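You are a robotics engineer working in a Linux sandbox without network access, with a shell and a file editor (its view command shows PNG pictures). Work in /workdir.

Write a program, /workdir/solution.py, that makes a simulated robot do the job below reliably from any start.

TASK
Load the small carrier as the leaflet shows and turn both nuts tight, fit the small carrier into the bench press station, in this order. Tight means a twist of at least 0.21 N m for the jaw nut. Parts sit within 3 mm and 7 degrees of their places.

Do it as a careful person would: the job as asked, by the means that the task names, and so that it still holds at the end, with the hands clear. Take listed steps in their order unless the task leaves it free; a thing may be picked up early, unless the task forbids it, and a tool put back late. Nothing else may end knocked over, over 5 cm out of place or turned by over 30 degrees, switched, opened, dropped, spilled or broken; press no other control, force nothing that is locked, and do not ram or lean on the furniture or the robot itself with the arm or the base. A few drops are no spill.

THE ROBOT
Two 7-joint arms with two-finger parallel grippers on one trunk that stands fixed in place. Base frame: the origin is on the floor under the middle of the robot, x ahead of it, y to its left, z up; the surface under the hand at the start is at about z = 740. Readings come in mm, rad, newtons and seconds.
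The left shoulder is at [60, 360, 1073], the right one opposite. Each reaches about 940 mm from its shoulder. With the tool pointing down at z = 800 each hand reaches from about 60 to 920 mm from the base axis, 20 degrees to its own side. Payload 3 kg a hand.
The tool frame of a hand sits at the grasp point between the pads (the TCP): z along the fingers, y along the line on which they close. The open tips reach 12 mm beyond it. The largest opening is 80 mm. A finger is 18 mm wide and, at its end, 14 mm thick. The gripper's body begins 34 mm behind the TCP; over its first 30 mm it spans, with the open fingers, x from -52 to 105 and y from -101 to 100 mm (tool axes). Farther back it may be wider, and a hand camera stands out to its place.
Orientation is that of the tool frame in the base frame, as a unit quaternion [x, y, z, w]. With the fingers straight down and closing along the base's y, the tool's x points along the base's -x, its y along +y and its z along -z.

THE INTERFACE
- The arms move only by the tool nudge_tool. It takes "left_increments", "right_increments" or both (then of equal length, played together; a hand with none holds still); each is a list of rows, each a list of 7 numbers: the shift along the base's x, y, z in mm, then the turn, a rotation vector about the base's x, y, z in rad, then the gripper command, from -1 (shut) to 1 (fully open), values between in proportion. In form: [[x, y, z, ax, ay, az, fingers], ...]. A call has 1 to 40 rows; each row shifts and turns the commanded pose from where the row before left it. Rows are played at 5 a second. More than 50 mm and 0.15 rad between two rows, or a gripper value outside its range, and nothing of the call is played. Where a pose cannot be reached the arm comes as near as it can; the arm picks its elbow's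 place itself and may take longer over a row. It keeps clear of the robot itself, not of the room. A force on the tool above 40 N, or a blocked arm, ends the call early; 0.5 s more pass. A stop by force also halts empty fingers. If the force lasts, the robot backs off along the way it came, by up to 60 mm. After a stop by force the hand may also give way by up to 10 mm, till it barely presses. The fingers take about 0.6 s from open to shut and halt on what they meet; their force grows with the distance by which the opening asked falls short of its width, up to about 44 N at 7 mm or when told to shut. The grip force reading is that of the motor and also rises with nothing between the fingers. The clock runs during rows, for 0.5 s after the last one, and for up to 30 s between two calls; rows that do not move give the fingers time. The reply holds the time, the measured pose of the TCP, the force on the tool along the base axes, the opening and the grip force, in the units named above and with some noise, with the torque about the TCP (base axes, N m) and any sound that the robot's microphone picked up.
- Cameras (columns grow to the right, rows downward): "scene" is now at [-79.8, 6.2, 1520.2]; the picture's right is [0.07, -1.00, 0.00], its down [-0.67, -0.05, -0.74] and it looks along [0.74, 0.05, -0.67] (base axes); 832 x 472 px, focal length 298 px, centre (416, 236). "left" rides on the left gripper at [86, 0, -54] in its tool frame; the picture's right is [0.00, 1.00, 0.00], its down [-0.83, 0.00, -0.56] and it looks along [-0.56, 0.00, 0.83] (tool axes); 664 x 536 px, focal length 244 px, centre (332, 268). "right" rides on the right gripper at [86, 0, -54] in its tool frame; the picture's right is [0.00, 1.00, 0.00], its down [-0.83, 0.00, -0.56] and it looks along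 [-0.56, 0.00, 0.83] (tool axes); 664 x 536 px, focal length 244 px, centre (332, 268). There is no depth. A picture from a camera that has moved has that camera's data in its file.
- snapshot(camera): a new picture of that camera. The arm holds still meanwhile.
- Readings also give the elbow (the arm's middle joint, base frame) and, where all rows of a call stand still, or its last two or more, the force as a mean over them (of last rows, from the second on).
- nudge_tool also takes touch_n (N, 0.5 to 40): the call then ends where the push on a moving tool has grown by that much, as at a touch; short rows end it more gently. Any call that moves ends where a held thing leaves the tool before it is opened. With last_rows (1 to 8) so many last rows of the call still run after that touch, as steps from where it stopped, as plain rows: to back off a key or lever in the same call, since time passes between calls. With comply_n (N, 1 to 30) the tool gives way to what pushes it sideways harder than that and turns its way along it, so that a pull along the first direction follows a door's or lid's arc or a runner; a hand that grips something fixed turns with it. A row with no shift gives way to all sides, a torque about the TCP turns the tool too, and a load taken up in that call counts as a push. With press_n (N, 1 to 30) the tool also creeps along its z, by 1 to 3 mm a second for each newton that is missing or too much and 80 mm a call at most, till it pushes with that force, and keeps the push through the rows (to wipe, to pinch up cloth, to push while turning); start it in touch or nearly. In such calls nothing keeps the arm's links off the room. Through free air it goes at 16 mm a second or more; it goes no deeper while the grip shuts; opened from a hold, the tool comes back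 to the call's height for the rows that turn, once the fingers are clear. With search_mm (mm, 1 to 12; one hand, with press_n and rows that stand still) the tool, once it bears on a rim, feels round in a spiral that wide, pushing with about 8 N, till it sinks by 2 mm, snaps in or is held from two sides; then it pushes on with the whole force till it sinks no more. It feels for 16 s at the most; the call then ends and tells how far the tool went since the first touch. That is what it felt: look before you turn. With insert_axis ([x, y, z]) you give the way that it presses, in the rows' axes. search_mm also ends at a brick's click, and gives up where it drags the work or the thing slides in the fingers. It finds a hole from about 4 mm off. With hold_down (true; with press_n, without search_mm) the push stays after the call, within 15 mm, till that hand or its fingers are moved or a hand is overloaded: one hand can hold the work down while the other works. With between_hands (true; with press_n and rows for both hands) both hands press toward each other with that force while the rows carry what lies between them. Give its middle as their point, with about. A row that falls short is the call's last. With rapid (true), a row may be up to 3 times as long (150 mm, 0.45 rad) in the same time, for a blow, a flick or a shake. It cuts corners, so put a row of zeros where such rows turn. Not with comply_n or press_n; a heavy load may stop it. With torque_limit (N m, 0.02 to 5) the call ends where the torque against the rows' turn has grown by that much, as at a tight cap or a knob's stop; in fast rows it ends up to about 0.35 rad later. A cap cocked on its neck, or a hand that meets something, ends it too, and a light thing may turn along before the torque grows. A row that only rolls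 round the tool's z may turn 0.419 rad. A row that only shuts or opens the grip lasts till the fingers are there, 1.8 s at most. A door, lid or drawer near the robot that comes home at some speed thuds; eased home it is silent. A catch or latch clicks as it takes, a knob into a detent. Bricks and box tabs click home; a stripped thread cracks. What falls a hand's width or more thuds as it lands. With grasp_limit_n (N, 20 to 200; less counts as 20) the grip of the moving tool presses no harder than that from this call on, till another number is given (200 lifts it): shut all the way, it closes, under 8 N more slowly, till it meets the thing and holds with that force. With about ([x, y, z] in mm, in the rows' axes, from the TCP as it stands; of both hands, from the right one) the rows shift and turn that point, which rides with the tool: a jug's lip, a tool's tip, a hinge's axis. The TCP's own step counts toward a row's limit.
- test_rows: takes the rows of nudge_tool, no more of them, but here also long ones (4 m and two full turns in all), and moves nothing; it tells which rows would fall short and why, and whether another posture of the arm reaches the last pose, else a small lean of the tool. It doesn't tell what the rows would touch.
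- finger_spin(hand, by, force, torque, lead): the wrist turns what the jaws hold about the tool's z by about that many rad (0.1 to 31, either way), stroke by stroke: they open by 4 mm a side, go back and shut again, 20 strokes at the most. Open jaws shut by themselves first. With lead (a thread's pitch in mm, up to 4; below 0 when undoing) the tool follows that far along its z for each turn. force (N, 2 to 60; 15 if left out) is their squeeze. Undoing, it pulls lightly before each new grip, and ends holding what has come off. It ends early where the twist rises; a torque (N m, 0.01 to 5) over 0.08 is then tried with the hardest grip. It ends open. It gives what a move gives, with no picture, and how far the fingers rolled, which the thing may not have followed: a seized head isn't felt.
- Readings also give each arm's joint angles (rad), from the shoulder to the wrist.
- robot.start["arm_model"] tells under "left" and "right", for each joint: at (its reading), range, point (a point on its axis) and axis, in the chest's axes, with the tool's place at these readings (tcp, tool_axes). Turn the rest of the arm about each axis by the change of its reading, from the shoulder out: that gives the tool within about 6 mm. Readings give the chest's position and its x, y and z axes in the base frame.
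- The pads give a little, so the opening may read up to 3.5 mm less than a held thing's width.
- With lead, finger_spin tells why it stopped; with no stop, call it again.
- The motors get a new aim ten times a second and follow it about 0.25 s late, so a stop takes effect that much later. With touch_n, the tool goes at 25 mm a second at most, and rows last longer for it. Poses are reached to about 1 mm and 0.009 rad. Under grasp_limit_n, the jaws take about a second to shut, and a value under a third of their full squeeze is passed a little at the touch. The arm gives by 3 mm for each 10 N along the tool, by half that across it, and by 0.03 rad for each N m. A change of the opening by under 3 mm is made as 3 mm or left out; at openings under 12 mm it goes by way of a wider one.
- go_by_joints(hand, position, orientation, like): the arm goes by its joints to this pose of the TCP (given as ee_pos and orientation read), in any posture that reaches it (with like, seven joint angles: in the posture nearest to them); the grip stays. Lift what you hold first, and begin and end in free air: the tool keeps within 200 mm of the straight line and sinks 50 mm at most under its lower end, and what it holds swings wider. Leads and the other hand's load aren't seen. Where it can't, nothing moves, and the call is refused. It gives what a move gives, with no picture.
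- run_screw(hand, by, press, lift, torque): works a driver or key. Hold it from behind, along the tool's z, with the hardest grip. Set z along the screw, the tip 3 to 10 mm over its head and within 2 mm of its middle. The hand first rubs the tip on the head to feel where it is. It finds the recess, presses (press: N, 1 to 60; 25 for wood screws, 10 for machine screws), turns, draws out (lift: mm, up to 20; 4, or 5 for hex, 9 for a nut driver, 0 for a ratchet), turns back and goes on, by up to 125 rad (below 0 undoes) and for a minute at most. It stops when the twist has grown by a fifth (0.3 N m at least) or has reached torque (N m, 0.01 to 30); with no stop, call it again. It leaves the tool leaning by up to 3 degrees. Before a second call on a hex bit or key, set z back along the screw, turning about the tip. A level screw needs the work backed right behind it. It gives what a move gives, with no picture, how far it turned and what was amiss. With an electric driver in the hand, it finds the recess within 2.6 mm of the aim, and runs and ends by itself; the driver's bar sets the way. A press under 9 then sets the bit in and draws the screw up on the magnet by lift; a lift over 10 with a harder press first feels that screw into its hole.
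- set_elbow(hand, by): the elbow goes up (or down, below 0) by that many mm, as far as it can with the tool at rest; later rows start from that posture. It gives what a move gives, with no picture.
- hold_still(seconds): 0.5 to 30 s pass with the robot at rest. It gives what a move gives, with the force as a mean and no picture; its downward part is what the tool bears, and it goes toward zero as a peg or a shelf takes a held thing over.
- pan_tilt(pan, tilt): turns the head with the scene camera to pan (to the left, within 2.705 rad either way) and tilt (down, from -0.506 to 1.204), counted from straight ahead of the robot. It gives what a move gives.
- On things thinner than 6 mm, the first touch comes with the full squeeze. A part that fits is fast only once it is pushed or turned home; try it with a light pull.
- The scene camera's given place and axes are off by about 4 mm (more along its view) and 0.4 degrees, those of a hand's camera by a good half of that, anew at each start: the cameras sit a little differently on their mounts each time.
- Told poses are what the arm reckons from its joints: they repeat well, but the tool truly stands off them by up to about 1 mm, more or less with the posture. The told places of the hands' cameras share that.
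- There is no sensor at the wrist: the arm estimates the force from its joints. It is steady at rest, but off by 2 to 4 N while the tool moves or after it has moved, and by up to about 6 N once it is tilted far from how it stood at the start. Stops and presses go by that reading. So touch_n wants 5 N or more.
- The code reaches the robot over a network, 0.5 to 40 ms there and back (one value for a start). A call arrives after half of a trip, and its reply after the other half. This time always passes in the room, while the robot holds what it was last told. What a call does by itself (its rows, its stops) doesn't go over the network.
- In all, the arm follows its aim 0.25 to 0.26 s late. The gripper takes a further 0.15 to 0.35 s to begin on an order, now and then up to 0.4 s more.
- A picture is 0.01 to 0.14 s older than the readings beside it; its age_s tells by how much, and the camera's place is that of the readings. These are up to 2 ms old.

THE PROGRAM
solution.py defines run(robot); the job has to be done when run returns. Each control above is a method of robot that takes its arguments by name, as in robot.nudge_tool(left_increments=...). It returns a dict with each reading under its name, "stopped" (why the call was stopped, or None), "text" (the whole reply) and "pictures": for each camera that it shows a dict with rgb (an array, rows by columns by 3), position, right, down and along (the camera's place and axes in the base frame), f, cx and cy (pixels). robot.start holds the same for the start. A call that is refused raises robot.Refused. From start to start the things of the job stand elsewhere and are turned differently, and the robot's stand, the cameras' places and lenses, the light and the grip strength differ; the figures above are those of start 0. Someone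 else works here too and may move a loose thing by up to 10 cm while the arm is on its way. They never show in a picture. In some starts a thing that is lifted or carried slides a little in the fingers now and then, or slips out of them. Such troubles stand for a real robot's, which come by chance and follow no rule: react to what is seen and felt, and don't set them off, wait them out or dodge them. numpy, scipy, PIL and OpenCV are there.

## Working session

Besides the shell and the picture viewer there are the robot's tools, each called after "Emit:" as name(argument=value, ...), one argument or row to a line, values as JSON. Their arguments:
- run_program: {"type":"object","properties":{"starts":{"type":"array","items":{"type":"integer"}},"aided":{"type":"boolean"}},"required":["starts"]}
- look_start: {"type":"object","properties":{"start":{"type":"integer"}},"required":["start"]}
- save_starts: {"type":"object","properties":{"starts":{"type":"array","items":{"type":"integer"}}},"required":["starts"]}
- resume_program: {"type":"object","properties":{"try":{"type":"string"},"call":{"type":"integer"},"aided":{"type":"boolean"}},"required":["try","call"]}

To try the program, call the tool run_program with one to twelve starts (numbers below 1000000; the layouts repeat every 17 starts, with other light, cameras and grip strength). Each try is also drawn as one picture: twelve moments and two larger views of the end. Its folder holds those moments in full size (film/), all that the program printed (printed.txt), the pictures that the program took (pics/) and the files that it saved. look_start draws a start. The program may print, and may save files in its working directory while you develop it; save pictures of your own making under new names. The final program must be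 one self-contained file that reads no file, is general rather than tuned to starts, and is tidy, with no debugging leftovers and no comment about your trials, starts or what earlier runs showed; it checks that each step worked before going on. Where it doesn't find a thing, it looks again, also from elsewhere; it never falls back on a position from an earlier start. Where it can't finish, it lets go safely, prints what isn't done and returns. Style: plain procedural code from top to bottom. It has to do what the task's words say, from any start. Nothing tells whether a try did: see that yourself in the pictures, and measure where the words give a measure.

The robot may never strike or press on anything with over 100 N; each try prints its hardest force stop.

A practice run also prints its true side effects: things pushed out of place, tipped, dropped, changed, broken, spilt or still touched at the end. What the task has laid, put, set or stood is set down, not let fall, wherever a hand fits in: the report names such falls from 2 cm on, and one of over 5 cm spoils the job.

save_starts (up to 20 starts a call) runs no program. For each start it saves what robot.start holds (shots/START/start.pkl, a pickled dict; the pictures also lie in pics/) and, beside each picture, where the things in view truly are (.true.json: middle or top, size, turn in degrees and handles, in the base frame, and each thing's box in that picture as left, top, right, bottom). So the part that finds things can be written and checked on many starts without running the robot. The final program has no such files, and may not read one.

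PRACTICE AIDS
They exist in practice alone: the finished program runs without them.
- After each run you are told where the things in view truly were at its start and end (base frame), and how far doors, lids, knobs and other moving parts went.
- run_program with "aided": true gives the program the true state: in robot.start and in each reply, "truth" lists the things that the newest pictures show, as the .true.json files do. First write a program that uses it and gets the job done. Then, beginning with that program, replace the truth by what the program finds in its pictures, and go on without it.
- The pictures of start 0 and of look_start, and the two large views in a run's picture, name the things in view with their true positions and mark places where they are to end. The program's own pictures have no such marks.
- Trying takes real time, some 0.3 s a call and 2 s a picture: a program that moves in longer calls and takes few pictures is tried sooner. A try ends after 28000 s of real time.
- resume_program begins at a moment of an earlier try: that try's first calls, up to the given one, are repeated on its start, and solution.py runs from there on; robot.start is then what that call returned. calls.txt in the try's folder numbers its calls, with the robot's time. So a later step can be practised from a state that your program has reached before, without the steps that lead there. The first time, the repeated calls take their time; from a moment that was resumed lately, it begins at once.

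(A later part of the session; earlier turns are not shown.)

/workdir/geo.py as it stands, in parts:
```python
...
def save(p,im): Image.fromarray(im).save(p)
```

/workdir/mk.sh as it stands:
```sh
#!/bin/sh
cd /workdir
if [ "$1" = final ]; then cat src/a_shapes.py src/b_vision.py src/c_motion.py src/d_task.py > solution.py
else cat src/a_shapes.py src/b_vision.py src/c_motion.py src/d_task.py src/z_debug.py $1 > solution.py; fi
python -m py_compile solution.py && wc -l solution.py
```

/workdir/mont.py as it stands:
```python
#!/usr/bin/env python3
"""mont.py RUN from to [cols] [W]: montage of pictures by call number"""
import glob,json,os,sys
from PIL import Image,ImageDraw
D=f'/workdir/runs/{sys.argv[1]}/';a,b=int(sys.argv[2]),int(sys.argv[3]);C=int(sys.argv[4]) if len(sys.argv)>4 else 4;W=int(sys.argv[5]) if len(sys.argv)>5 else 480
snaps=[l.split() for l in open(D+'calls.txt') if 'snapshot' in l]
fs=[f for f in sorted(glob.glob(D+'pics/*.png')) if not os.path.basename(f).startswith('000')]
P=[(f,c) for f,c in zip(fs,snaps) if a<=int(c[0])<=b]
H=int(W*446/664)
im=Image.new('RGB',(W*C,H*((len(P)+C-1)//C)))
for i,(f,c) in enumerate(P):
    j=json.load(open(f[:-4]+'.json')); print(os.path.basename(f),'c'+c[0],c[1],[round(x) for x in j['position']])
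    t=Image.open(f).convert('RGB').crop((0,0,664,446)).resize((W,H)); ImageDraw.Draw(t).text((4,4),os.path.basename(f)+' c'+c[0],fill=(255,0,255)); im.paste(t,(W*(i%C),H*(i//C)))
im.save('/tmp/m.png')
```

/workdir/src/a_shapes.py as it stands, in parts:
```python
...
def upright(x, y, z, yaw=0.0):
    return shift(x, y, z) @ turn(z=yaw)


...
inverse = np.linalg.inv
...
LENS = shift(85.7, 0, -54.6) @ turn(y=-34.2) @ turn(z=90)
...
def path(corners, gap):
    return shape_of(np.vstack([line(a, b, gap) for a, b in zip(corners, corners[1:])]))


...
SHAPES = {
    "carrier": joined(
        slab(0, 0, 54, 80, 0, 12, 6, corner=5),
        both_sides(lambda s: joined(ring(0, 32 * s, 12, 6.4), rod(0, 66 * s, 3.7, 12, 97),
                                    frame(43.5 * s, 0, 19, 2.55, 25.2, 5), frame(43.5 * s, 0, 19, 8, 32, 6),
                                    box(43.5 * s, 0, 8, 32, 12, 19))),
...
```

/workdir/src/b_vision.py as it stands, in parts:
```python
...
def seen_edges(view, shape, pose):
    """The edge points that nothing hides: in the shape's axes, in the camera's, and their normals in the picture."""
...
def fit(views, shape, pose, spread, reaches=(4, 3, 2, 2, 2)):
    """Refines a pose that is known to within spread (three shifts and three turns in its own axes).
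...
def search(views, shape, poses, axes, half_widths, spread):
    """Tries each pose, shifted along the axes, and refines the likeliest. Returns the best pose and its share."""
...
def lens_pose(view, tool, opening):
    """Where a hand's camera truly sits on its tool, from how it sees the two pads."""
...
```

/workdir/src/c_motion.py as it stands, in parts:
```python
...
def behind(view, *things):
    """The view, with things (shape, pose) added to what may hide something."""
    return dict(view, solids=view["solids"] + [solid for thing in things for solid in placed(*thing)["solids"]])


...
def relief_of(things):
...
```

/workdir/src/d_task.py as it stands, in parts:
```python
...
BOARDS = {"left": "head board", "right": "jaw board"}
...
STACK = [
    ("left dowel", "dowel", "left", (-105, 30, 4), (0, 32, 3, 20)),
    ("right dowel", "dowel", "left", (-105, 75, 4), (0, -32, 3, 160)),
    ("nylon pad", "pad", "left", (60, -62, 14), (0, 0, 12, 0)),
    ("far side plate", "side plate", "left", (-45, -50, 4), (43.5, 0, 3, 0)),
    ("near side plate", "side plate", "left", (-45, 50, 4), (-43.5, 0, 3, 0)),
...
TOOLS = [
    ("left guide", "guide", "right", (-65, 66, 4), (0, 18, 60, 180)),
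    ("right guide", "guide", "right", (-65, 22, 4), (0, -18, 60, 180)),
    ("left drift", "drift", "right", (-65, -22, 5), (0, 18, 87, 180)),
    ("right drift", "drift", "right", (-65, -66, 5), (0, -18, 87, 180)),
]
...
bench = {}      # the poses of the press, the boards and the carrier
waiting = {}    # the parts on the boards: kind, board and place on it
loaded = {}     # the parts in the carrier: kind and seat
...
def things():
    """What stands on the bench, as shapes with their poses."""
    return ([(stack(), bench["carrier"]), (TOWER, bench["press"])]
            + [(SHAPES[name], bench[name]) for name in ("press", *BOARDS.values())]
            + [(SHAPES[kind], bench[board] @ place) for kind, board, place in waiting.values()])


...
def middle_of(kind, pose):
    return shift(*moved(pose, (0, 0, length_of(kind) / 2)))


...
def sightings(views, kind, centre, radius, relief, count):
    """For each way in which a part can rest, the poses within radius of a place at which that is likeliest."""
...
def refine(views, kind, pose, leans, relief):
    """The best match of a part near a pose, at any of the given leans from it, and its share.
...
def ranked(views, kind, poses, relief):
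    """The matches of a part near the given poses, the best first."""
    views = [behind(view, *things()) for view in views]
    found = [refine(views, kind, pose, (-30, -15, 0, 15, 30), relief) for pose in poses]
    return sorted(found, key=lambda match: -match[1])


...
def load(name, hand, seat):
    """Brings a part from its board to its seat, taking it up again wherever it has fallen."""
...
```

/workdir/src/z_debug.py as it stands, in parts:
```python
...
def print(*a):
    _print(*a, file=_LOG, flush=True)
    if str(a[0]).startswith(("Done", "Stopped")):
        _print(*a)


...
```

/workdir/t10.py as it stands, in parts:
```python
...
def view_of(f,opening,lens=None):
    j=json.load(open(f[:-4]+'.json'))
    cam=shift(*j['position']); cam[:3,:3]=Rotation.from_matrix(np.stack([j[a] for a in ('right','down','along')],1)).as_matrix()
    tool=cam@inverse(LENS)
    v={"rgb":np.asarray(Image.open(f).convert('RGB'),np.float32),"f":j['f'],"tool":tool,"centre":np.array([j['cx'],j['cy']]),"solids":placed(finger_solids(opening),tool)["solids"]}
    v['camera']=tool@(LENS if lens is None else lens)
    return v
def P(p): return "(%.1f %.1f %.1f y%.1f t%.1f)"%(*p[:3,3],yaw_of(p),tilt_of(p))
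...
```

View /workdir/runs/078_start145/film.png

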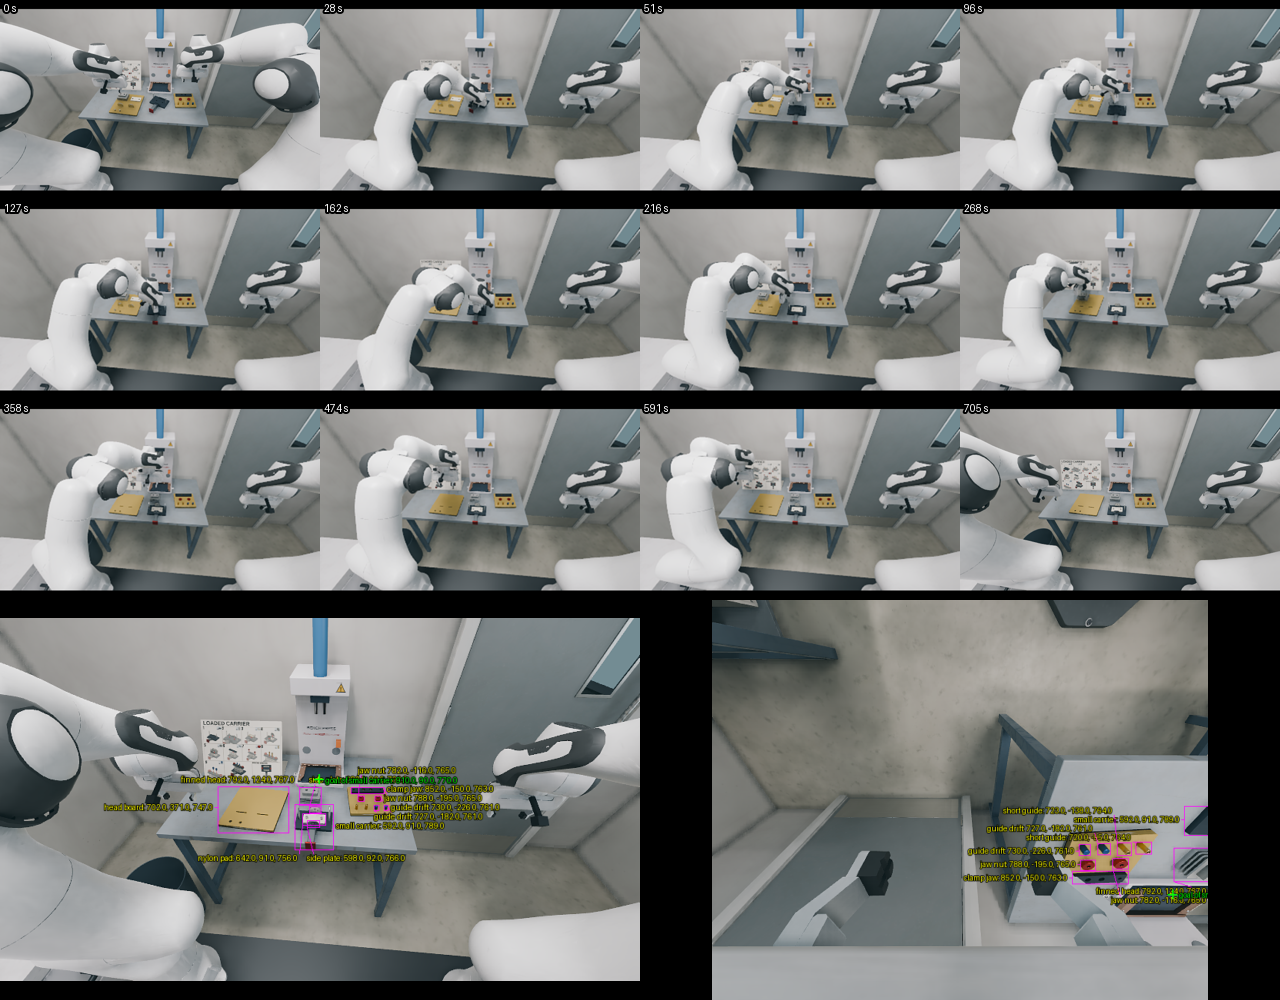

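```bash
cd /workdir; cat > u12.py <<'E'
from t10 import *
import time
D='runs/078_start145/pics/'
fs=sorted(glob.glob(D+'*left.png'))
v=view_of(fs[1],79.6); lens,sh=lens_pose(v,v['tool'],79.6); print(fs[1],sh)
for name,kind,_,_,seat in STACK[:5]: loaded[name]=(kind,upright(*seat))
bench.update({"press":upright(960,90,740),"carrier":upright(641.5,91,740),"head board":upright(702,371,740,-4),"jaw board":upright(790,-155,740,5)})
for name, kind, hand, place, seat in STACK[6:] + TOOLS: waiting[name]=(kind,BOARDS[hand],upright(*place,seat[3]))
relief=relief_of(things())
V=lambda *n:[view_of(D+'%03d_left.png'%k,79.6,lens) for k in n]
views=V(245,248,251)
centre=upright(752,92,740)
poses=sightings(views,'head',centre,100,relief,10)
for g,s in ranked(views,'head',poses,relief)[:5]: print('far',P(g),s)
near=V(255,258,261)
true=upright(792,124,740)
for g,s in ranked(near,'head',[true]+sightings(near,'head',middle_of('head',true),12,relief,1),relief): print('near',P(g),s)
nb=[behind(v,*things()) for v in near]
print(fit(nb,SHAPES['head'],true,(3,3,3,8,8,8)))
for v in nb: print(fit([v],SHAPES['head'],true,(1,1,1,1,1,1))[1], len(seen_edges(v,SHAPES['head'],true)[0]), len(seen_edges(dict(v,solids=[]),SHAPES['head'],true)[0]))
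E
./mk.sh final; python u12.py; python - <<'E'
from PIL import Image
D='/workdir/runs/078_start145/pics/'
im=Image.new('RGB',(1992,892))
for i,k in enumerate((231,245,248,255,258,261)): im.paste(Image.open(D+'%03d_left.png'%k).crop((0,0,664,446)),(664*(i%3),446*(i//3)))
im.save('/tmp/m.png')
E
```

```text
1615 solution.py
runs/078_start145/pics/008_left.png 0.9437615706628024
far (792.3 124.5 740.3 y0.2 t0.8) 0.8602657843905662
far (792.2 124.5 740.3 y0.2 t0.8) 0.8602485673756084
far (792.1 124.5 740.6 y0.2 t0.9) 0.8591353481004589
far (792.1 124.5 740.5 y-179.7 t0.9) 0.8590144561724609
far (792.1 124.5 740.6 y0.2 t0.9) 0.8586781753379621
near (792.4 124.8 739.6 y-0.1 t0.3) 0.7019530902878223
near (792.4 124.6 739.5 y-0.1 t0.0) 0.6885125558488053
(array([[ 9.99997775e-01,  2.09216748e-03, -2.69218992e-04,
         7.92429526e+02],
       [-2.09354248e-03,  9.99984222e-01, -5.21267733e-03,
         1.24843959e+02],
       [ 2.58308951e-04,  5.21322935e-03,  9.99986378e-01,
         7.39634522e+02],
       [ 0.00000000e+00,  0.00000000e+00,  0.00000000e+00,
         1.00000000e+00]]), np.float64(0.7019530902878223))
0.7747727808638597 160 160
0.7906951019739977 186 186
0.7764601679435402 187 187
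```

View /tmp/m.png

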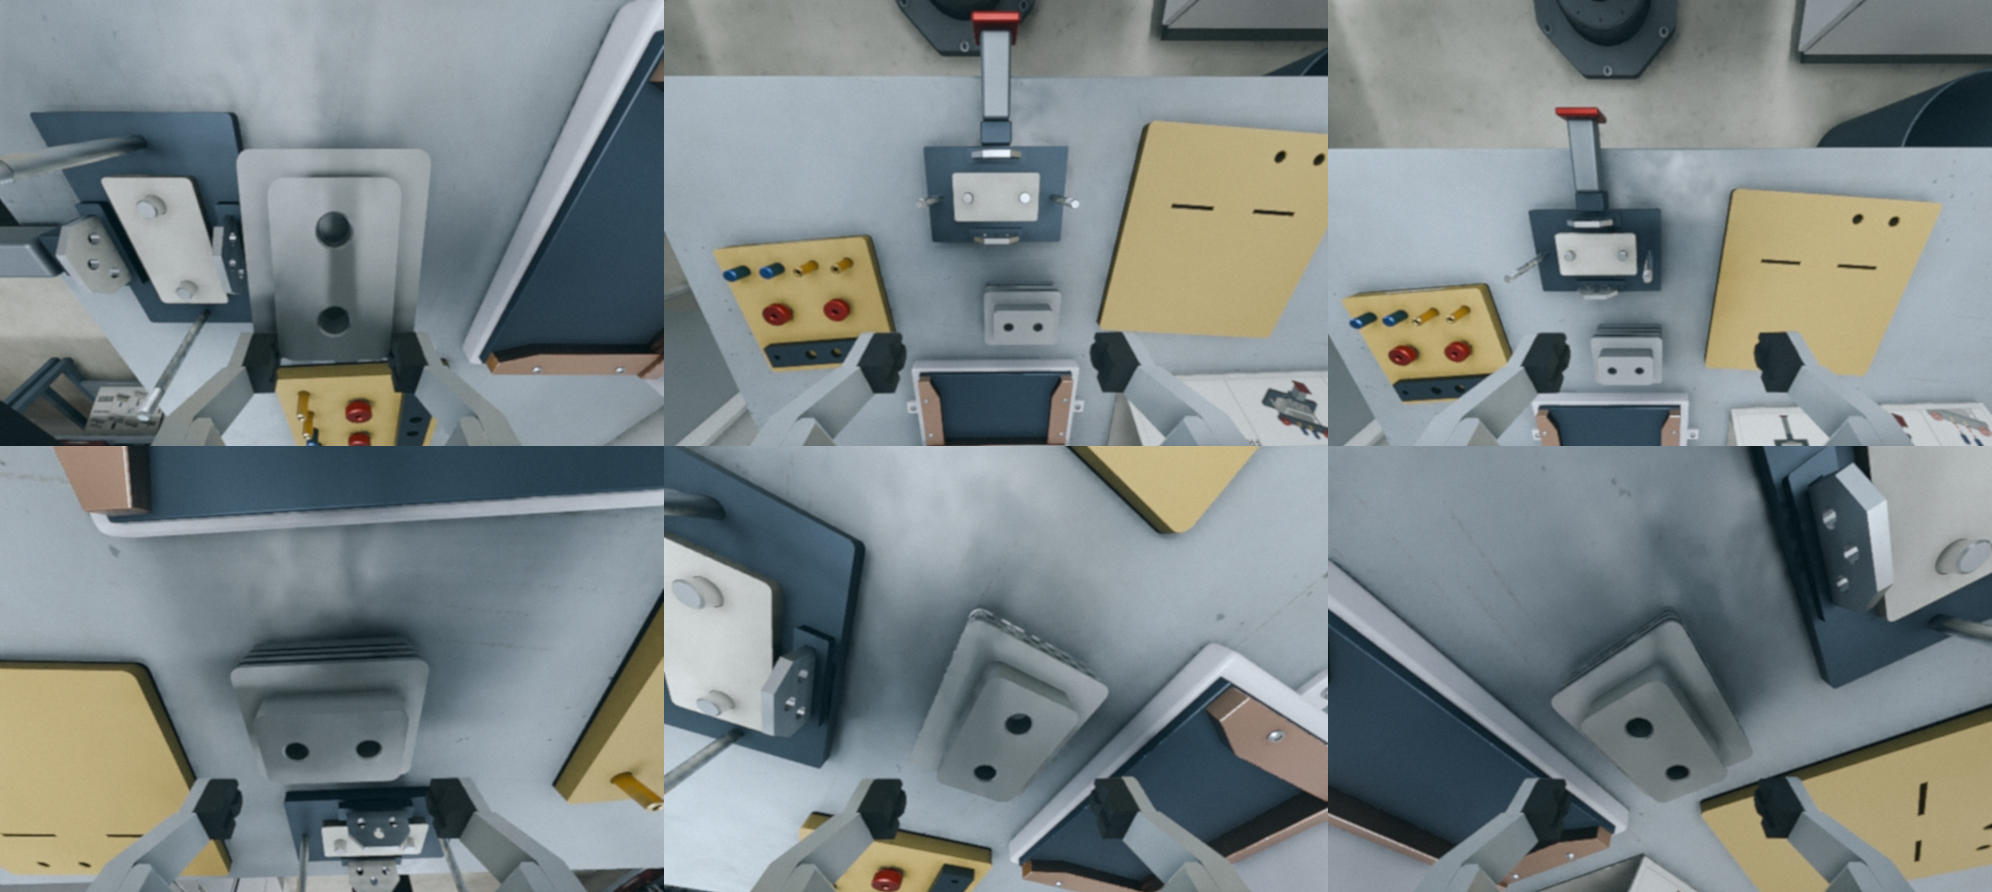

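```bash
cd /workdir; cat > u13.py <<'E'
exec(open('u12.py').read().split("views=V(245")[0])
for op in (79.6,80.0):
  for src in (1,2):
    v=view_of(fs[src],op); lens,sh=lens_pose(v,v['tool'],op); print(op,fs[src],round(sh,2),(inverse(LENS)@lens)[:3,3].round(2))
    views=V(245,248,251); near=V(255,258,261)
    guess,far=ranked(views,'head',[upright(792,124,740)],relief)[0]
    middle=middle_of('head',guess)
    poses=[guess]+sightings(near,'head',middle,12,relief,1)
    pose,s0=ranked(near,'head',poses,relief)[0]
    nb=[behind(v,*things()) for v in near]
    pose2,s=refine(nb,'head',pose,(-7,0,7),relief)
    print('   far',P(guess),round(far,2),'ranked',P(pose),round(s0,2),'refined',P(pose2),round(s,2), 'single',[round(fit([v],SHAPES['head'],pose2,(1,1,1,1,1,1))[1],2) for v in nb])
E
python u13.py
```

```text
runs/078_start145/pics/008_left.png 0.9437615706628024
79.6 runs/078_start145/pics/008_left.png 0.94 [-0.96  1.89 -0.74]
   far (791.9 124.5 740.8 y0.3 t0.9) 0.86 ranked (792.4 124.9 739.6 y-0.1 t0.3) 0.7 refined (792.6 125.0 739.5 y-0.2 t0.4) 0.69 single [np.float64(0.76), np.float64(0.8), np.float64(0.78)]
79.6 runs/078_start145/pics/012_left.png 0.97 [-0.92  1.92 -0.75]
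   far (792.0 124.4 740.8 y0.2 t0.9) 0.86 ranked (792.6 124.9 739.6 y-0.1 t0.4) 0.7 refined (792.5 125.0 739.6 y-0.3 t0.3) 0.7 single [np.float64(0.76), np.float64(0.8), np.float64(0.78)]
80.0 runs/078_start145/pics/008_left.png 0.96 [-0.98  1.8  -1.1 ]
   far (791.6 124.6 741.0 y0.3 t0.9) 0.86 ranked (792.9 124.8 739.3 y-0.1 t0.5) 0.62 refined (792.5 125.0 739.6 y-0.2 t0.2) 0.64 single [np.float64(0.76), np.float64(0.8), np.float64(0.78)]
80.0 runs/078_start145/pics/012_left.png 0.99 [-0.94  1.83 -1.11]
   far (791.7 124.5 741.0 y0.2 t0.9) 0.86 ranked (792.5 125.0 739.7 y0.0 t0.6) 0.62 refined (792.6 125.0 739.5 y-0.1 t0.5) 0.64 single [np.float64(0.76), np.float64(0.8), np.float64(0.78)]
```

```bash
cd /workdir; python - <<'E'
import re,glob,collections,numpy as np
T=collections.defaultdict(list);F=collections.defaultdict(list)
for f in sorted(glob.glob('runs/0[4-7]*/log.txt')):
    for l in open(f):
        m=re.search(r'refine 3 (.+?) \(.*share ([\d.]+) \| true-est \[ *(\S+) +(\S+) *\]',l)
        if m: (T if np.hypot(float(m[3]),float(m[4]))<5 else F)[m[1]].append(float(m[2]))
for k in set(T)|set(F): print(k,'true',len(T[k]),sorted(T[k])[:10],'false',len(F[k]),sorted(F[k])[::-1][:10])
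E
for s in 136 138; do echo == $s; grep -n "go_by" runs/078_start$s/calls.txt; python - <<E
import glob,json
print(' '.join("%s%s"%(f.split('/')[-1][:5],[round(x) for x in json.load(open(f))['position']]) for f in sorted(glob.glob('/workdir/runs/078_start$s/pics/*.json')) if json.load(open(f))['position'][2]>1000))
E
done; ls runs/078_start136 runs/078_start136/film
```

```text
jaw true 7 [0.94, 0.96, 0.97, 0.97, 0.98, 0.98, 0.99] false 0 []
dowel true 3 [0.78, 0.78, 0.86] false 0 []
head true 4 [0.66, 0.78, 0.88, 0.89] false 0 []
pad true 18 [0.91, 0.95, 0.95, 0.96, 0.97, 0.97, 0.97, 0.97, 0.97, 0.98] false 0 []
drift true 2 [0.8, 0.83] false 0 []
side plate true 4 [0.78, 0.83, 0.88, 0.9] false 0 []
== 136
515:515 723.0 s go_by_joints
518:518 733.4 s go_by_joints
699:699 1035.3 s go_by_joints
000_l[416, 311, 1165] 000_r[549, -213, 1120] 000_s[-81, 3, 1518] 003_r[619, -181, 1048] 008_l[620, 360, 1048] 012_l[620, 89, 1049] 015_l[620, 90, 1049] 612_r[542, 87, 1048] 615_r[621, -204, 1048] 618_r[561, -86, 1048] 621_r[492, -6, 1048] 624_r[492, -166, 1048]
== 138
626:626 1056.6 s go_by_joints
629:629 1066.3 s go_by_joints
778:778 1276.1 s go_by_joints
000_l[461, 410, 1116] 000_r[405, -167, 1110] 000_s[-81, 13, 1519] 003_r[619, -180, 1048] 008_l[620, 360, 1050] 012_l[621, 90, 1049] 015_l[620, 90, 1048] 149_l[539, 91, 1049] 152_l[620, 331, 1049] 156_l[582, 215, 1049] 159_l[512, 296, 1049] 162_l[512, 136, 1049] 193_l[620, 331, 1049] 196_l[620, 292, 1049] 199_l[550, 372, 1048] 203_l[551, 212, 1048] 251_l[620, 331, 1048] 254_l[619, 285, 1048] 257_l[551, 365, 1049] 260_l[550, 206, 1050]
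runs/078_start136:
calls.txt
film
film.png
pics
printed.txt
solution.py

runs/078_start136/film:
00_0s.png
01_40s.png
02_87s.png
03_124s.png
04_175s.png
05_247s.png
06_387s.png
07_533s.png
08_659s.png
09_776s.png
10_969s.png
11_1079s.png
```

```bash
cd /workdir; python - <<'E'
import glob,json,os
for s,a,b in ((136,540,660),(138,100,300)):
    D=f'/workdir/runs/078_start{s}/'
    snaps=[l.split() for l in open(D+'calls.txt') if 'snapshot' in l]
    fs=[f for f in sorted(glob.glob(D+'pics/*.png')) if not os.path.basename(f).startswith('000')]
    print(s,' '.join("%s/c%s/%ss%s"%(os.path.basename(f)[:5],c[0],c[1],[round(x) for x in json.load(open(f[:-4]+'.json'))['position']]) for f,c in zip(fs,snaps) if a<=int(c[0])<=b))
E
./mont.py 078_start136 535 600 4 480 >/dev/null
```

```text
136 598_r/c546/765.5s[640, 21, 918] 601_r/c549/770.9s[678, -269, 868] 612_r/c559/784.8s[542, 87, 1048] 615_r/c562/798.9s[621, -204, 1048] 618_r/c565/802.4s[561, -86, 1048] 621_r/c568/804.7s[492, -6, 1048] 624_r/c571/807.4s[492, -166, 1048] 628_r/c574/830.4s[635, -72, 861] 631_r/c577/836.3s[645, -219, 862] 634_r/c580/842.2s[768, -135, 861] 643_r/c589/867.4s[571, -37, 872] 647_r/c593/872.1s[587, -45, 942] 653_r/c598/876.8s[641, -17, 926] 661_r/c606/886.3s[641, -15, 921] 664_r/c609/891.8s[678, -313, 858] 672_r/c617/902.1s[654, -103, 932] 676_r/c621/905.5s[647, -41, 933] 681_r/c626/909.6s[640, 22, 933] 690_r/c634/919.5s[642, 22, 936] 693_r/c637/925.8s[678, -357, 858] 701_r/c645/936.2s[652, -122, 932] 705_r/c649/939.5s[648, -80, 932] 710_r/c654/943.7s[639, -14, 933]
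138 123_l/c103/131.7s[639, 181, 848] 134_l/c112/140.9s[639, 181, 857] 137_l/c115/145.5s[673, 363, 871] 149_l/c125/158.8s[539, 91, 1049] 152_l/c128/165.4s[620, 331, 1049] 156_l/c131/169.2s[582, 215, 1049] 159_l/c134/171.6s[512, 296, 1049] 162_l/c137/174.1s[512, 136, 1049] 166_l/c140/211.0s[742, 252, 872] 169_l/c143/216.9s[609, 317, 872] 173_l/c146/222.9s[619, 170, 872] 183_l/c155/252.2s[750, 352, 836] 193_l/c164/262.8s[620, 331, 1049] 196_l/c167/266.2s[620, 292, 1049] 199_l/c170/268.8s[550, 372, 1048] 203_l/c173/271.4s[551, 212, 1048] 207_l/c176/308.3s[765, 290, 869] 210_l/c179/314.2s[628, 346, 868] 213_l/c182/320.2s[647, 199, 868] 217_l/c185/340.2s[835, 355, 867] 220_l/c188/346.2s[862, 207, 880] 224_l/c191/362.8s[895, 308, 862] 227_l/c194/368.9s[758, 357, 866] 230_l/c197/374.9s[784, 211, 866] 241_l/c207/413.4s[713, 234, 793] 251_l/c216/424.4s[620, 331, 1048] 254_l/c219/427.6s[619, 285, 1048] 257_l/c222/429.9s[551, 365, 1049] 260_l/c225/433.2s[550, 206, 1050] 264_l/c228/467.8s[894, 307, 890] 267_l/c231/474.0s[755, 357, 892] 270_l/c234/479.6s[780, 212, 893] 279_l/c242/504.8s[755, 255, 861] 283_l/c246/508.1s[720, 217, 862] 288_l/c251/512.1s[684, 177, 866] 296_l/c259/520.8s[684, 175, 870] 300_l/c262/525.8s[664, 464, 872] 308_l/c270/535.7s[620, 278, 900] 312_l/c274/538.9s[610, 237, 899] 317_l/c279/543.1s[596, 176, 865] 325_l/c287/551.8s[596, 176, 869] 329_l/c290/557.2s[768, 484, 890] 337_l/c298/568.2s[749, 176, 905]
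```

View /tmp/m.png

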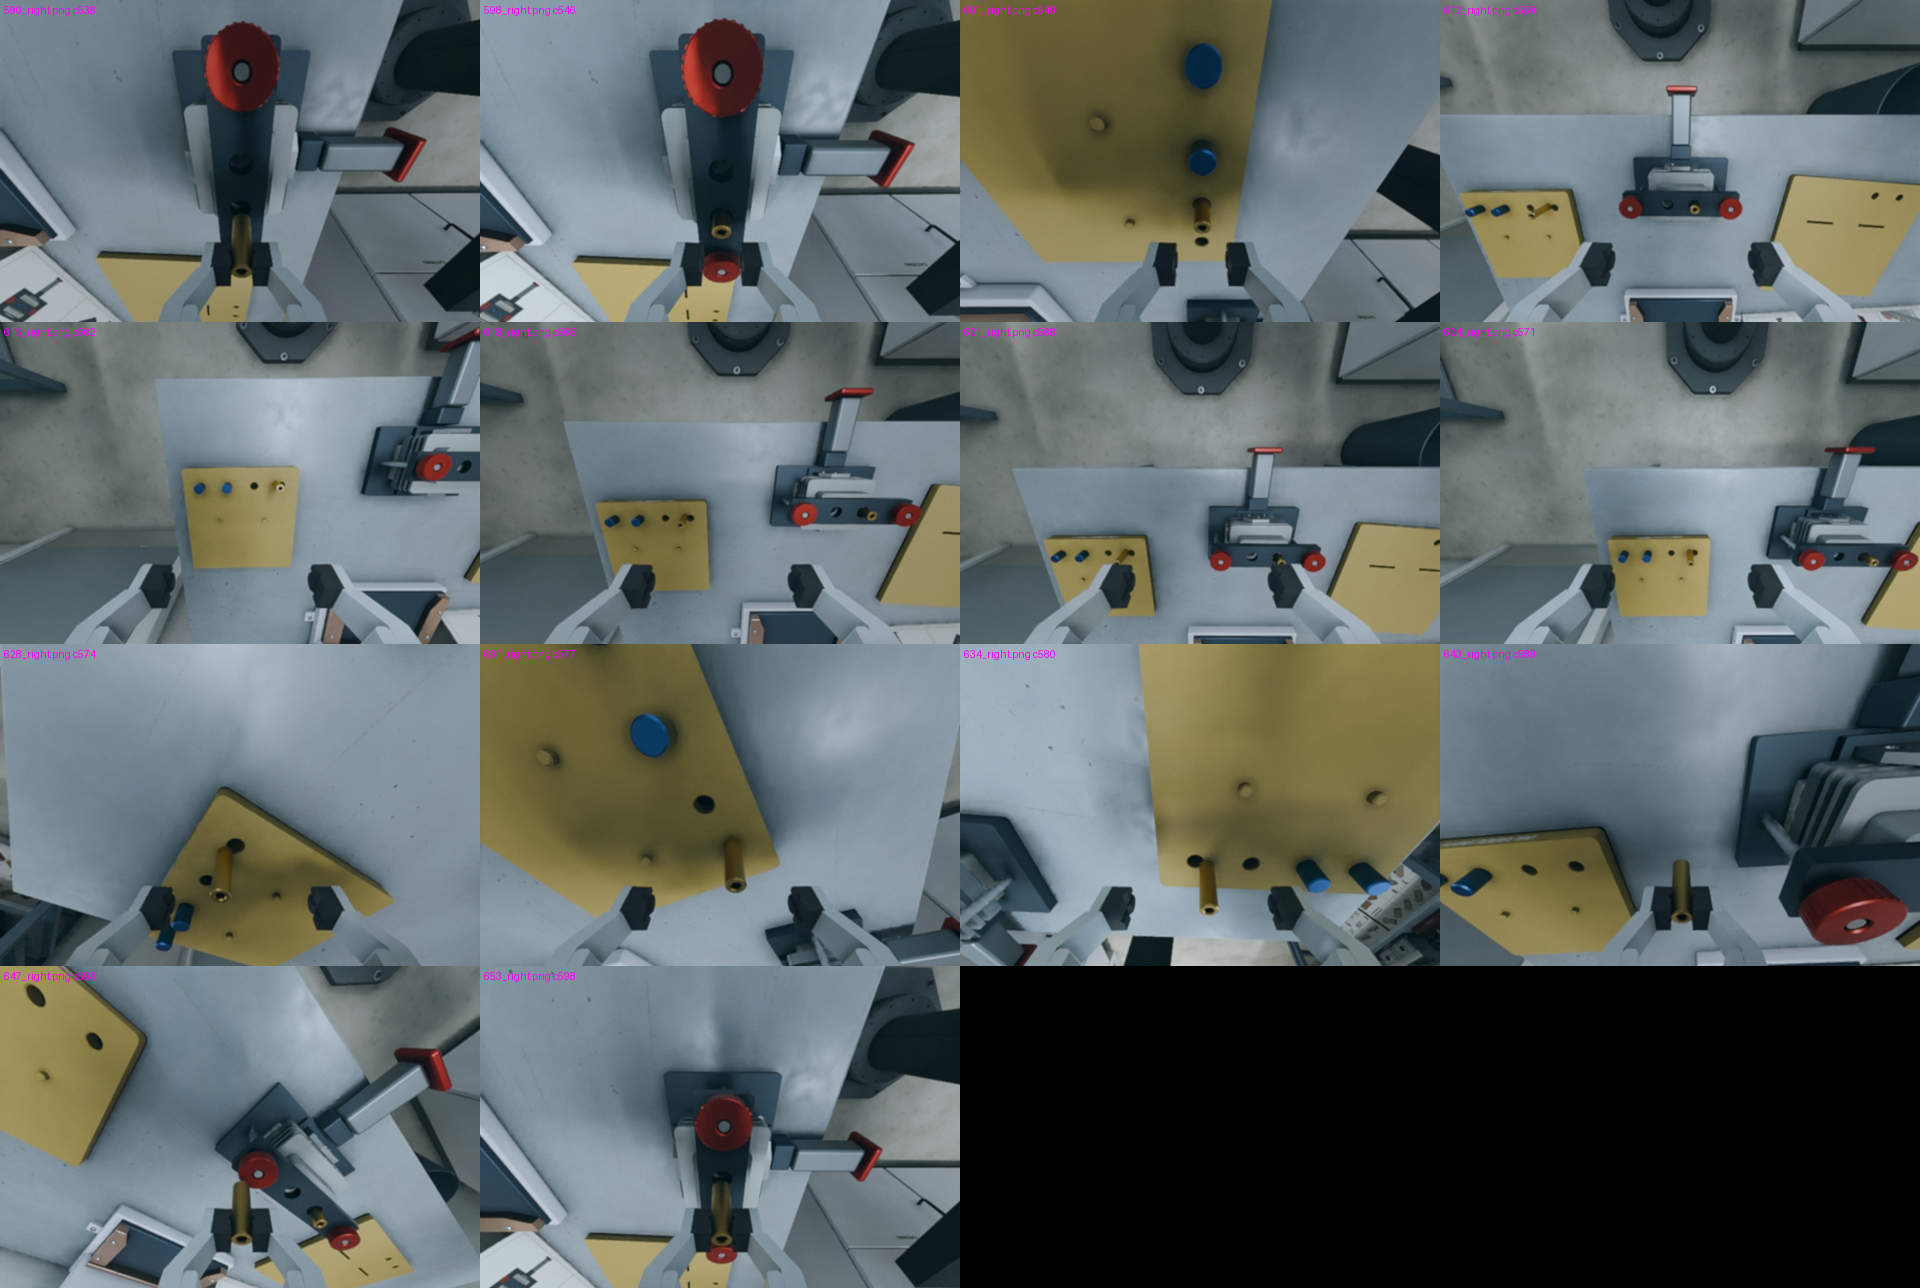

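```bash
cd /workdir; python - <<'E'
def seq(s,a,b):
    L=[l.split() for l in open(f'/workdir/runs/078_start{s}/calls.txt')]
    out=[];t0=0
    for c,t,_,n in L:
        if a<=int(c)<=b: out.append("\n%s:"%c if n=='snapshot' else "" if n=='hold_still' else "%s%.1f"%('J' if n=='go_by_joints' else '',float(t)-t0))
        t0=float(t)
    print(s,' '.join(out).replace("\n"," | "))
seq(136,410,565); seq(136,664,720); print(); seq(138,112,260); seq(138,520,630); seq(138,750,810); print(); seq(140,400,520); seq(140,630,690)
E
./mont.py 078_start138 113 252 6 330 >/dev/null
```

```text
136 2.1 0.8 1.1 2.0   | 415: 1.7 1.5   | 419: 2.5 0.7 1.4 2.0   | 425: 1.6 1.5   | 429: 2.5 0.7 2.2 2.1   | 435: 1.5 1.6   | 439: 2.0 0.7 1.3 2.1   | 445: 1.7 1.5   | 449: 1.4 1.8 0.8 2.7 2.2 7.7   | 457: 1.6 1.5   | 461: 1.5 1.3 0.9 2.7 1.3 7.5   | 469: 1.7 1.5   | 473: 1.8 0.9 2.7 1.3 7.7   | 480: 1.5 1.6   | 484: 2.5 0.8 2.7 1.1 7.5   | 491: 1.7 1.7   | 495: 1.6 1.1 0.9 2.9 1.3 7.8   | 503: 1.7 1.6   | 507: 2.5 0.8 2.7 1.4 1.3 1.1 5.6 J3.0 1.7 3.7 J5.0 3.7   | 521: 1.5 0.7 1.5 1.3 1.4 2.3   | 529: 1.3 1.1   | 533: 1.2 1.3 0.7   | 538: 2.0 0.7 0.8 2.5 1.7 1.3   | 546: 4.4   | 549: 1.4 0.7 1.5 1.5 1.4 1.3 1.4 3.7   | 559: 13.1   | 562: 2.5   | 565:
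136 3.7   | 666: 2.1 2.0 1.5 3.7 1.3 1.5 1.1   | 675: 2.7 1.7   | 679: 11.0 0.8 1.5 4.6 0.7 1.5 1.8 2.0 3.0 2.9 2.9 1.2 1.3 1.5 1.0 1.4 1.3 4.8 4.2 J2.7 3.5   | 702: 9.1 0.9 1.8 1.3 2.7 5.5 0.8 0.9 0.7 1.3 1.7 1.7   | 716: 10.0

138  | 112: 3.6   | 115: 1.5 0.8 1.4 1.3 1.3 1.2 1.3 3.5   | 125: 5.5   | 128: 2.8   | 131: 1.3   | 134: 1.5   | 137: 35.9   | 140: 4.9   | 143: 5.0   | 146: 19.7 0.7 1.5 1.9 1.6 2.1 0.8   | 155: 1.4 0.7 0.7 1.5 1.3 1.3 2.7   | 164: 2.4   | 167: 1.6   | 170: 1.6   | 173: 35.9   | 176: 4.9   | 179: 5.0   | 182: 19.0   | 185: 5.0   | 188: 15.6   | 191: 5.1   | 194: 4.9   | 197: 21.8 0.7 1.5 1.9 1.4 8.6 0.9 0.7   | 207: 1.3 0.7 0.7 1.6 1.1 1.3 3.3   | 216: 2.1   | 219: 1.3   | 222: 2.3   | 225: 33.5   | 228: 5.2   | 231: 4.6   | 234: 17.8 0.9 1.4 1.4 1.0 1.7   | 242: 1.1 1.2   | 246: 1.1 1.2 0.7   | 251: 1.5 0.7 0.7 2.1 1.3 1.3   | 259: 3.9
138   | 521: 2.0 0.7 1.3 2.0   | 527: 1.6 1.5   | 531: 2.0 0.7 1.3 2.0   | 537: 1.6 1.6   | 541: 1.5 1.5 0.7 1.3 2.1   | 548: 1.7 1.6   | 552: 2.5 0.7 1.3 1.9   | 558: 1.5 1.6   | 562: 2.1 0.8 2.8 1.1 7.7   | 569: 1.7 1.6   | 573: 2.0 0.8 2.7 1.4 7.4   | 580: 1.7 1.5   | 584: 1.4 1.3 2.4 2.7 1.3 8.3   | 592: 1.8 1.5   | 596: 2.2 0.8 2.7 1.3 7.5   | 603: 1.7 1.5   | 607: 2.0 2.3 2.7 1.6 8.4   | 614: 1.6 1.5   | 618: 2.1 0.9 2.7 2.1 1.3 1.4 5.0 J2.1 1.7 3.7 J4.3 4.1
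138 1.7 1.5 1.1   | 754: 2.2 1.8   | 758: 10.0 0.7 1.6 4.5 0.7 1.5 1.6 1.9 2.9 3.6 3.0 1.1 1.4 1.3 1.0 2.3 1.4 5.3 4.1 J2.7 3.5   | 781: 8.3 0.9 1.8 1.8 2.7 4.3 0.9 0.7 0.8 2.1 1.7 1.6   | 795: 7.2 0.9 1.9 1.5 0.7 2.9 0.7 0.8 0.7 1.3 1.7 1.7   | 809: 9.5

140  | 400: 1.3 0.8   | 404: 2.4 0.7 1.3 2.1   | 410: 1.6 1.6   | 414: 1.4 1.3 0.7 1.4 2.0   | 421: 1.9 1.6   | 425: 2.2 0.7 1.3 2.1   | 431: 1.6 1.5   | 435: 2.5 0.7 1.4 1.9   | 441: 1.6 1.5   | 445: 2.5 1.3 2.7 2.1 7.9   | 452: 1.6 1.6   | 456: 2.2 0.9 2.7 1.3 7.5   | 463: 1.5 1.7   | 467: 2.4 0.8 2.7 1.3 7.9   | 474: 1.6 1.5   | 478: 1.4 1.5 0.8 2.7 1.3 7.5   | 486: 1.7 1.6   | 490: 2.3 0.8 2.7 1.3 7.9   | 497: 1.6 1.6   | 501: 2.2 0.9 2.7 1.7 1.3 1.3 4.9 J2.0 1.7 3.7 J4.6 3.9   | 515: 1.4 0.8 1.4 1.3 1.4
140 1.3   | 632: 5.8 3.8   | 636: 2.2 2.0 1.3 3.7 1.3 1.5 0.8   | 645: 2.4 1.7   | 649: 11.9 0.9 1.5 4.6 0.8 1.5 1.3 1.3 2.9 3.1 3.1 1.0 1.4 1.3 0.8 1.3 1.4 4.6 4.2 J2.6 3.5   | 672: 8.6 1.1 1.8 1.3 2.9 5.2 0.7 0.7 0.7 2.2 1.7 1.6   | 686: 10.1
```

View /tmp/m.png

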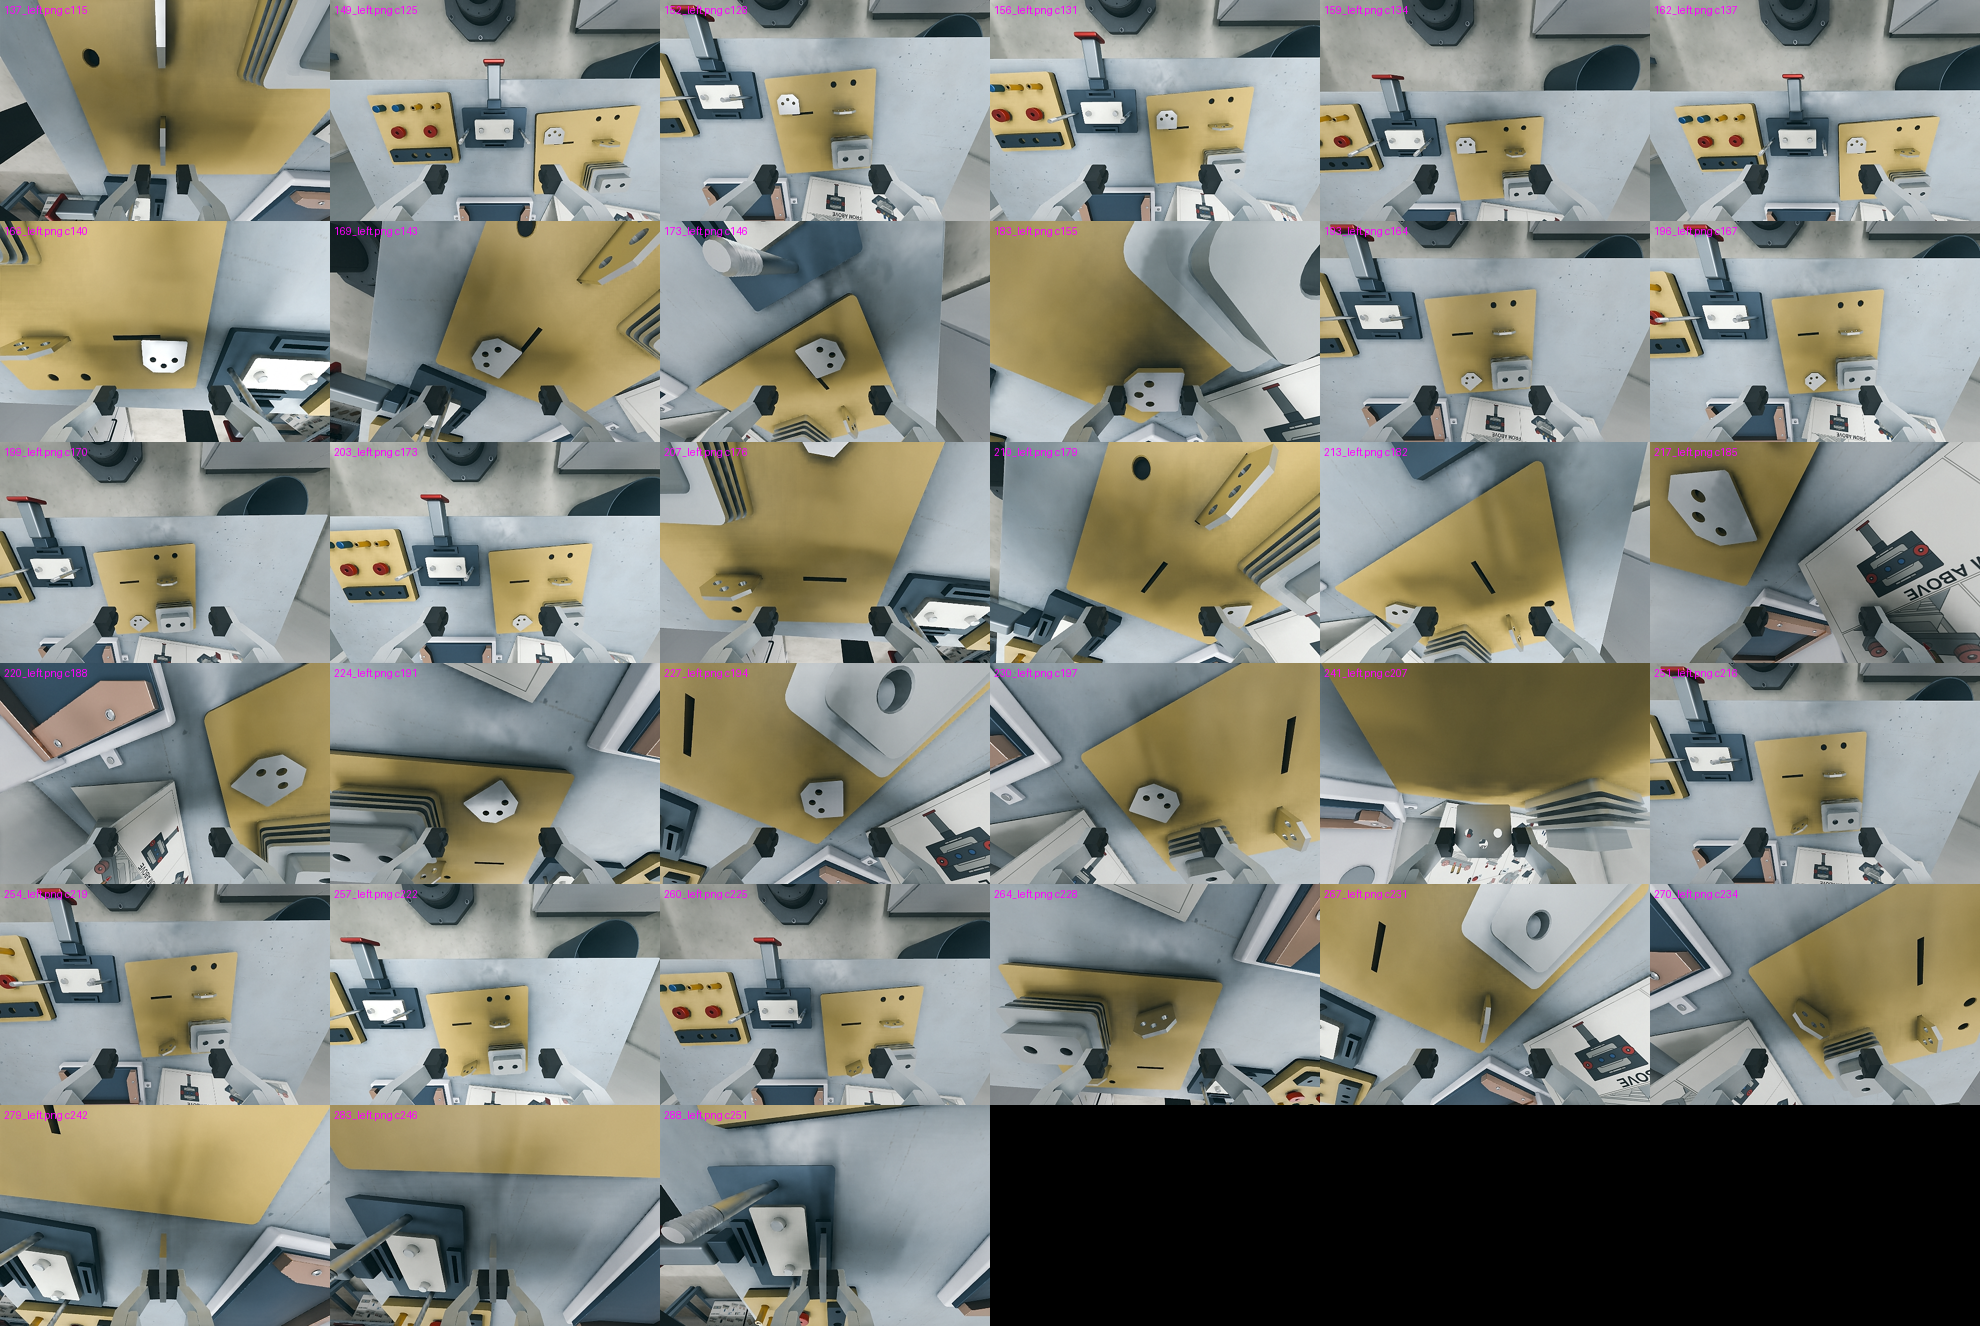

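```bash
cd /workdir; cat > solution.py <<'E'
def run(robot):
    print([l[:400] for l in robot.start["text"].split("\n") if l and not l.startswith(("chest", "head pan", "truth", "right")) and "joint" not in l and "elbow" not in l])
    for t in robot.snapshot(camera="left")["truth"]:
        if t["name"] in ("side plate", "head board"):
            print(t["name"], t["centre"], t["foot_top_z"], t["yaw"], t["tilt"])
E
```

```text
(no output)
```

Emit:
resume_program(
  try="078_start138",
  call=121,
  aided=true,
)

```text
start 138: the program ran to its end; ended at 153 s after 1 calls; force stops 0; side effects: none; picture: runs/079_start138/film.png
truly, at the start (base frame, mm): small carrier middle [682.0, 93.0, 789.0], turned -90.0 degrees; carrier dowel middle [610.0, 397.0, 757.0], turned -85.0 degrees; side plate middle [672.0, 377.0, 767.0], turned -85.0 degrees; carrier dowel middle [613.0, 352.0, 757.0], turned -85.0 degrees; side plate middle [680.0, 277.0, 767.0], turned -85.0 degrees; nylon pad middle [785.0, 274.0, 758.0], turned -85.0 degrees; finned head middle [775.0, 397.0, 781.0], turned -85.0 degrees; clamp jaw middle [708.0, -104.0, 763.0], turned -88.0 degrees; short guide middle [579.0, -43.0, 764.0], turned -88.0 degrees; guide drift middle [582.0, -131.0, 761.0], turned -88.0 degrees; short guide middle [581.0, -87.0, 764.0], turned -88.0 degrees; guide drift middle [584.0, -175.0, 761.0], turned -88.0 degrees; jaw nut middle [640.0, -67.0, 765.0], turned -88.0 degrees; jaw nut middle [643.0, -147.0, 765.0], turned -88.0 degrees; bench press station top [910.0, 90.0, 770.0], turned -90.0 degrees; jaw board middle [647.0, -107.0, 752.0], turned -88.0 degrees
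truly, at the end (base frame, mm): small carrier middle [590.0, 91.0, 789.0], turned -90.0 degrees; side plate middle [672.0, 377.0, 767.0], turned -85.0 degrees; carrier dowel middle [640.0, 123.0, 756.0], turned -90.0 degrees; side plate middle [658.0, 246.0, 756.0], turned -88.0 degrees; nylon pad middle [640.0, 90.0, 756.0], turned -90.0 degrees; finned head middle [775.0, 397.0, 781.0], turned -85.0 degrees; clamp jaw middle [708.0, -104.0, 763.0], turned -88.0 degrees; short guide middle [579.0, -43.0, 764.0], turned -88.0 degrees; guide drift middle [582.0, -131.0, 761.0], turned -88.0 degrees; short guide middle [581.0, -87.0, 764.0], turned -88.0 degrees; guide drift middle [584.0, -175.0, 761.0], turned -88.0 degrees; jaw nut middle [640.0, -67.0, 765.0], turned -88.0 degrees; jaw nut middle [643.0, -147.0, 765.0], turned -88.0 degrees; bench press station top [910.0, 90.0, 770.0], turned -90.0 degrees; head board middle [721.0, 331.0, 747.0], turned -85.0 degrees; jaw board middle [647.0, -107.0, 752.0], turned -88.0 degrees
['t: 153.0', 'left_ee_pos: [682.4, 215.6, 816.2]', 'left_orientation: [0.684, 0.73, 0.0, -0.001]', 'left_ft_force: [1.2, 0.5, 0.0]', 'left_ft_torque: [-0.13, 0.14, 0.14]', 'left_grip_width: 0.0', 'left_gripper_force: 16.6', 'stopped in row 3 (left hand): the held thing left the tool; the commanded pose is now the measured one']
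side plate [672.0, 377.0, 767.0] [744.0, 790.0] -85.0 0
side plate [658.0, 246.0, 756.0] [754.0, 759.0] -88.0 90
head board [721.0, 331.0, 747.0] [740.0, 754.0] -85.0 0
```

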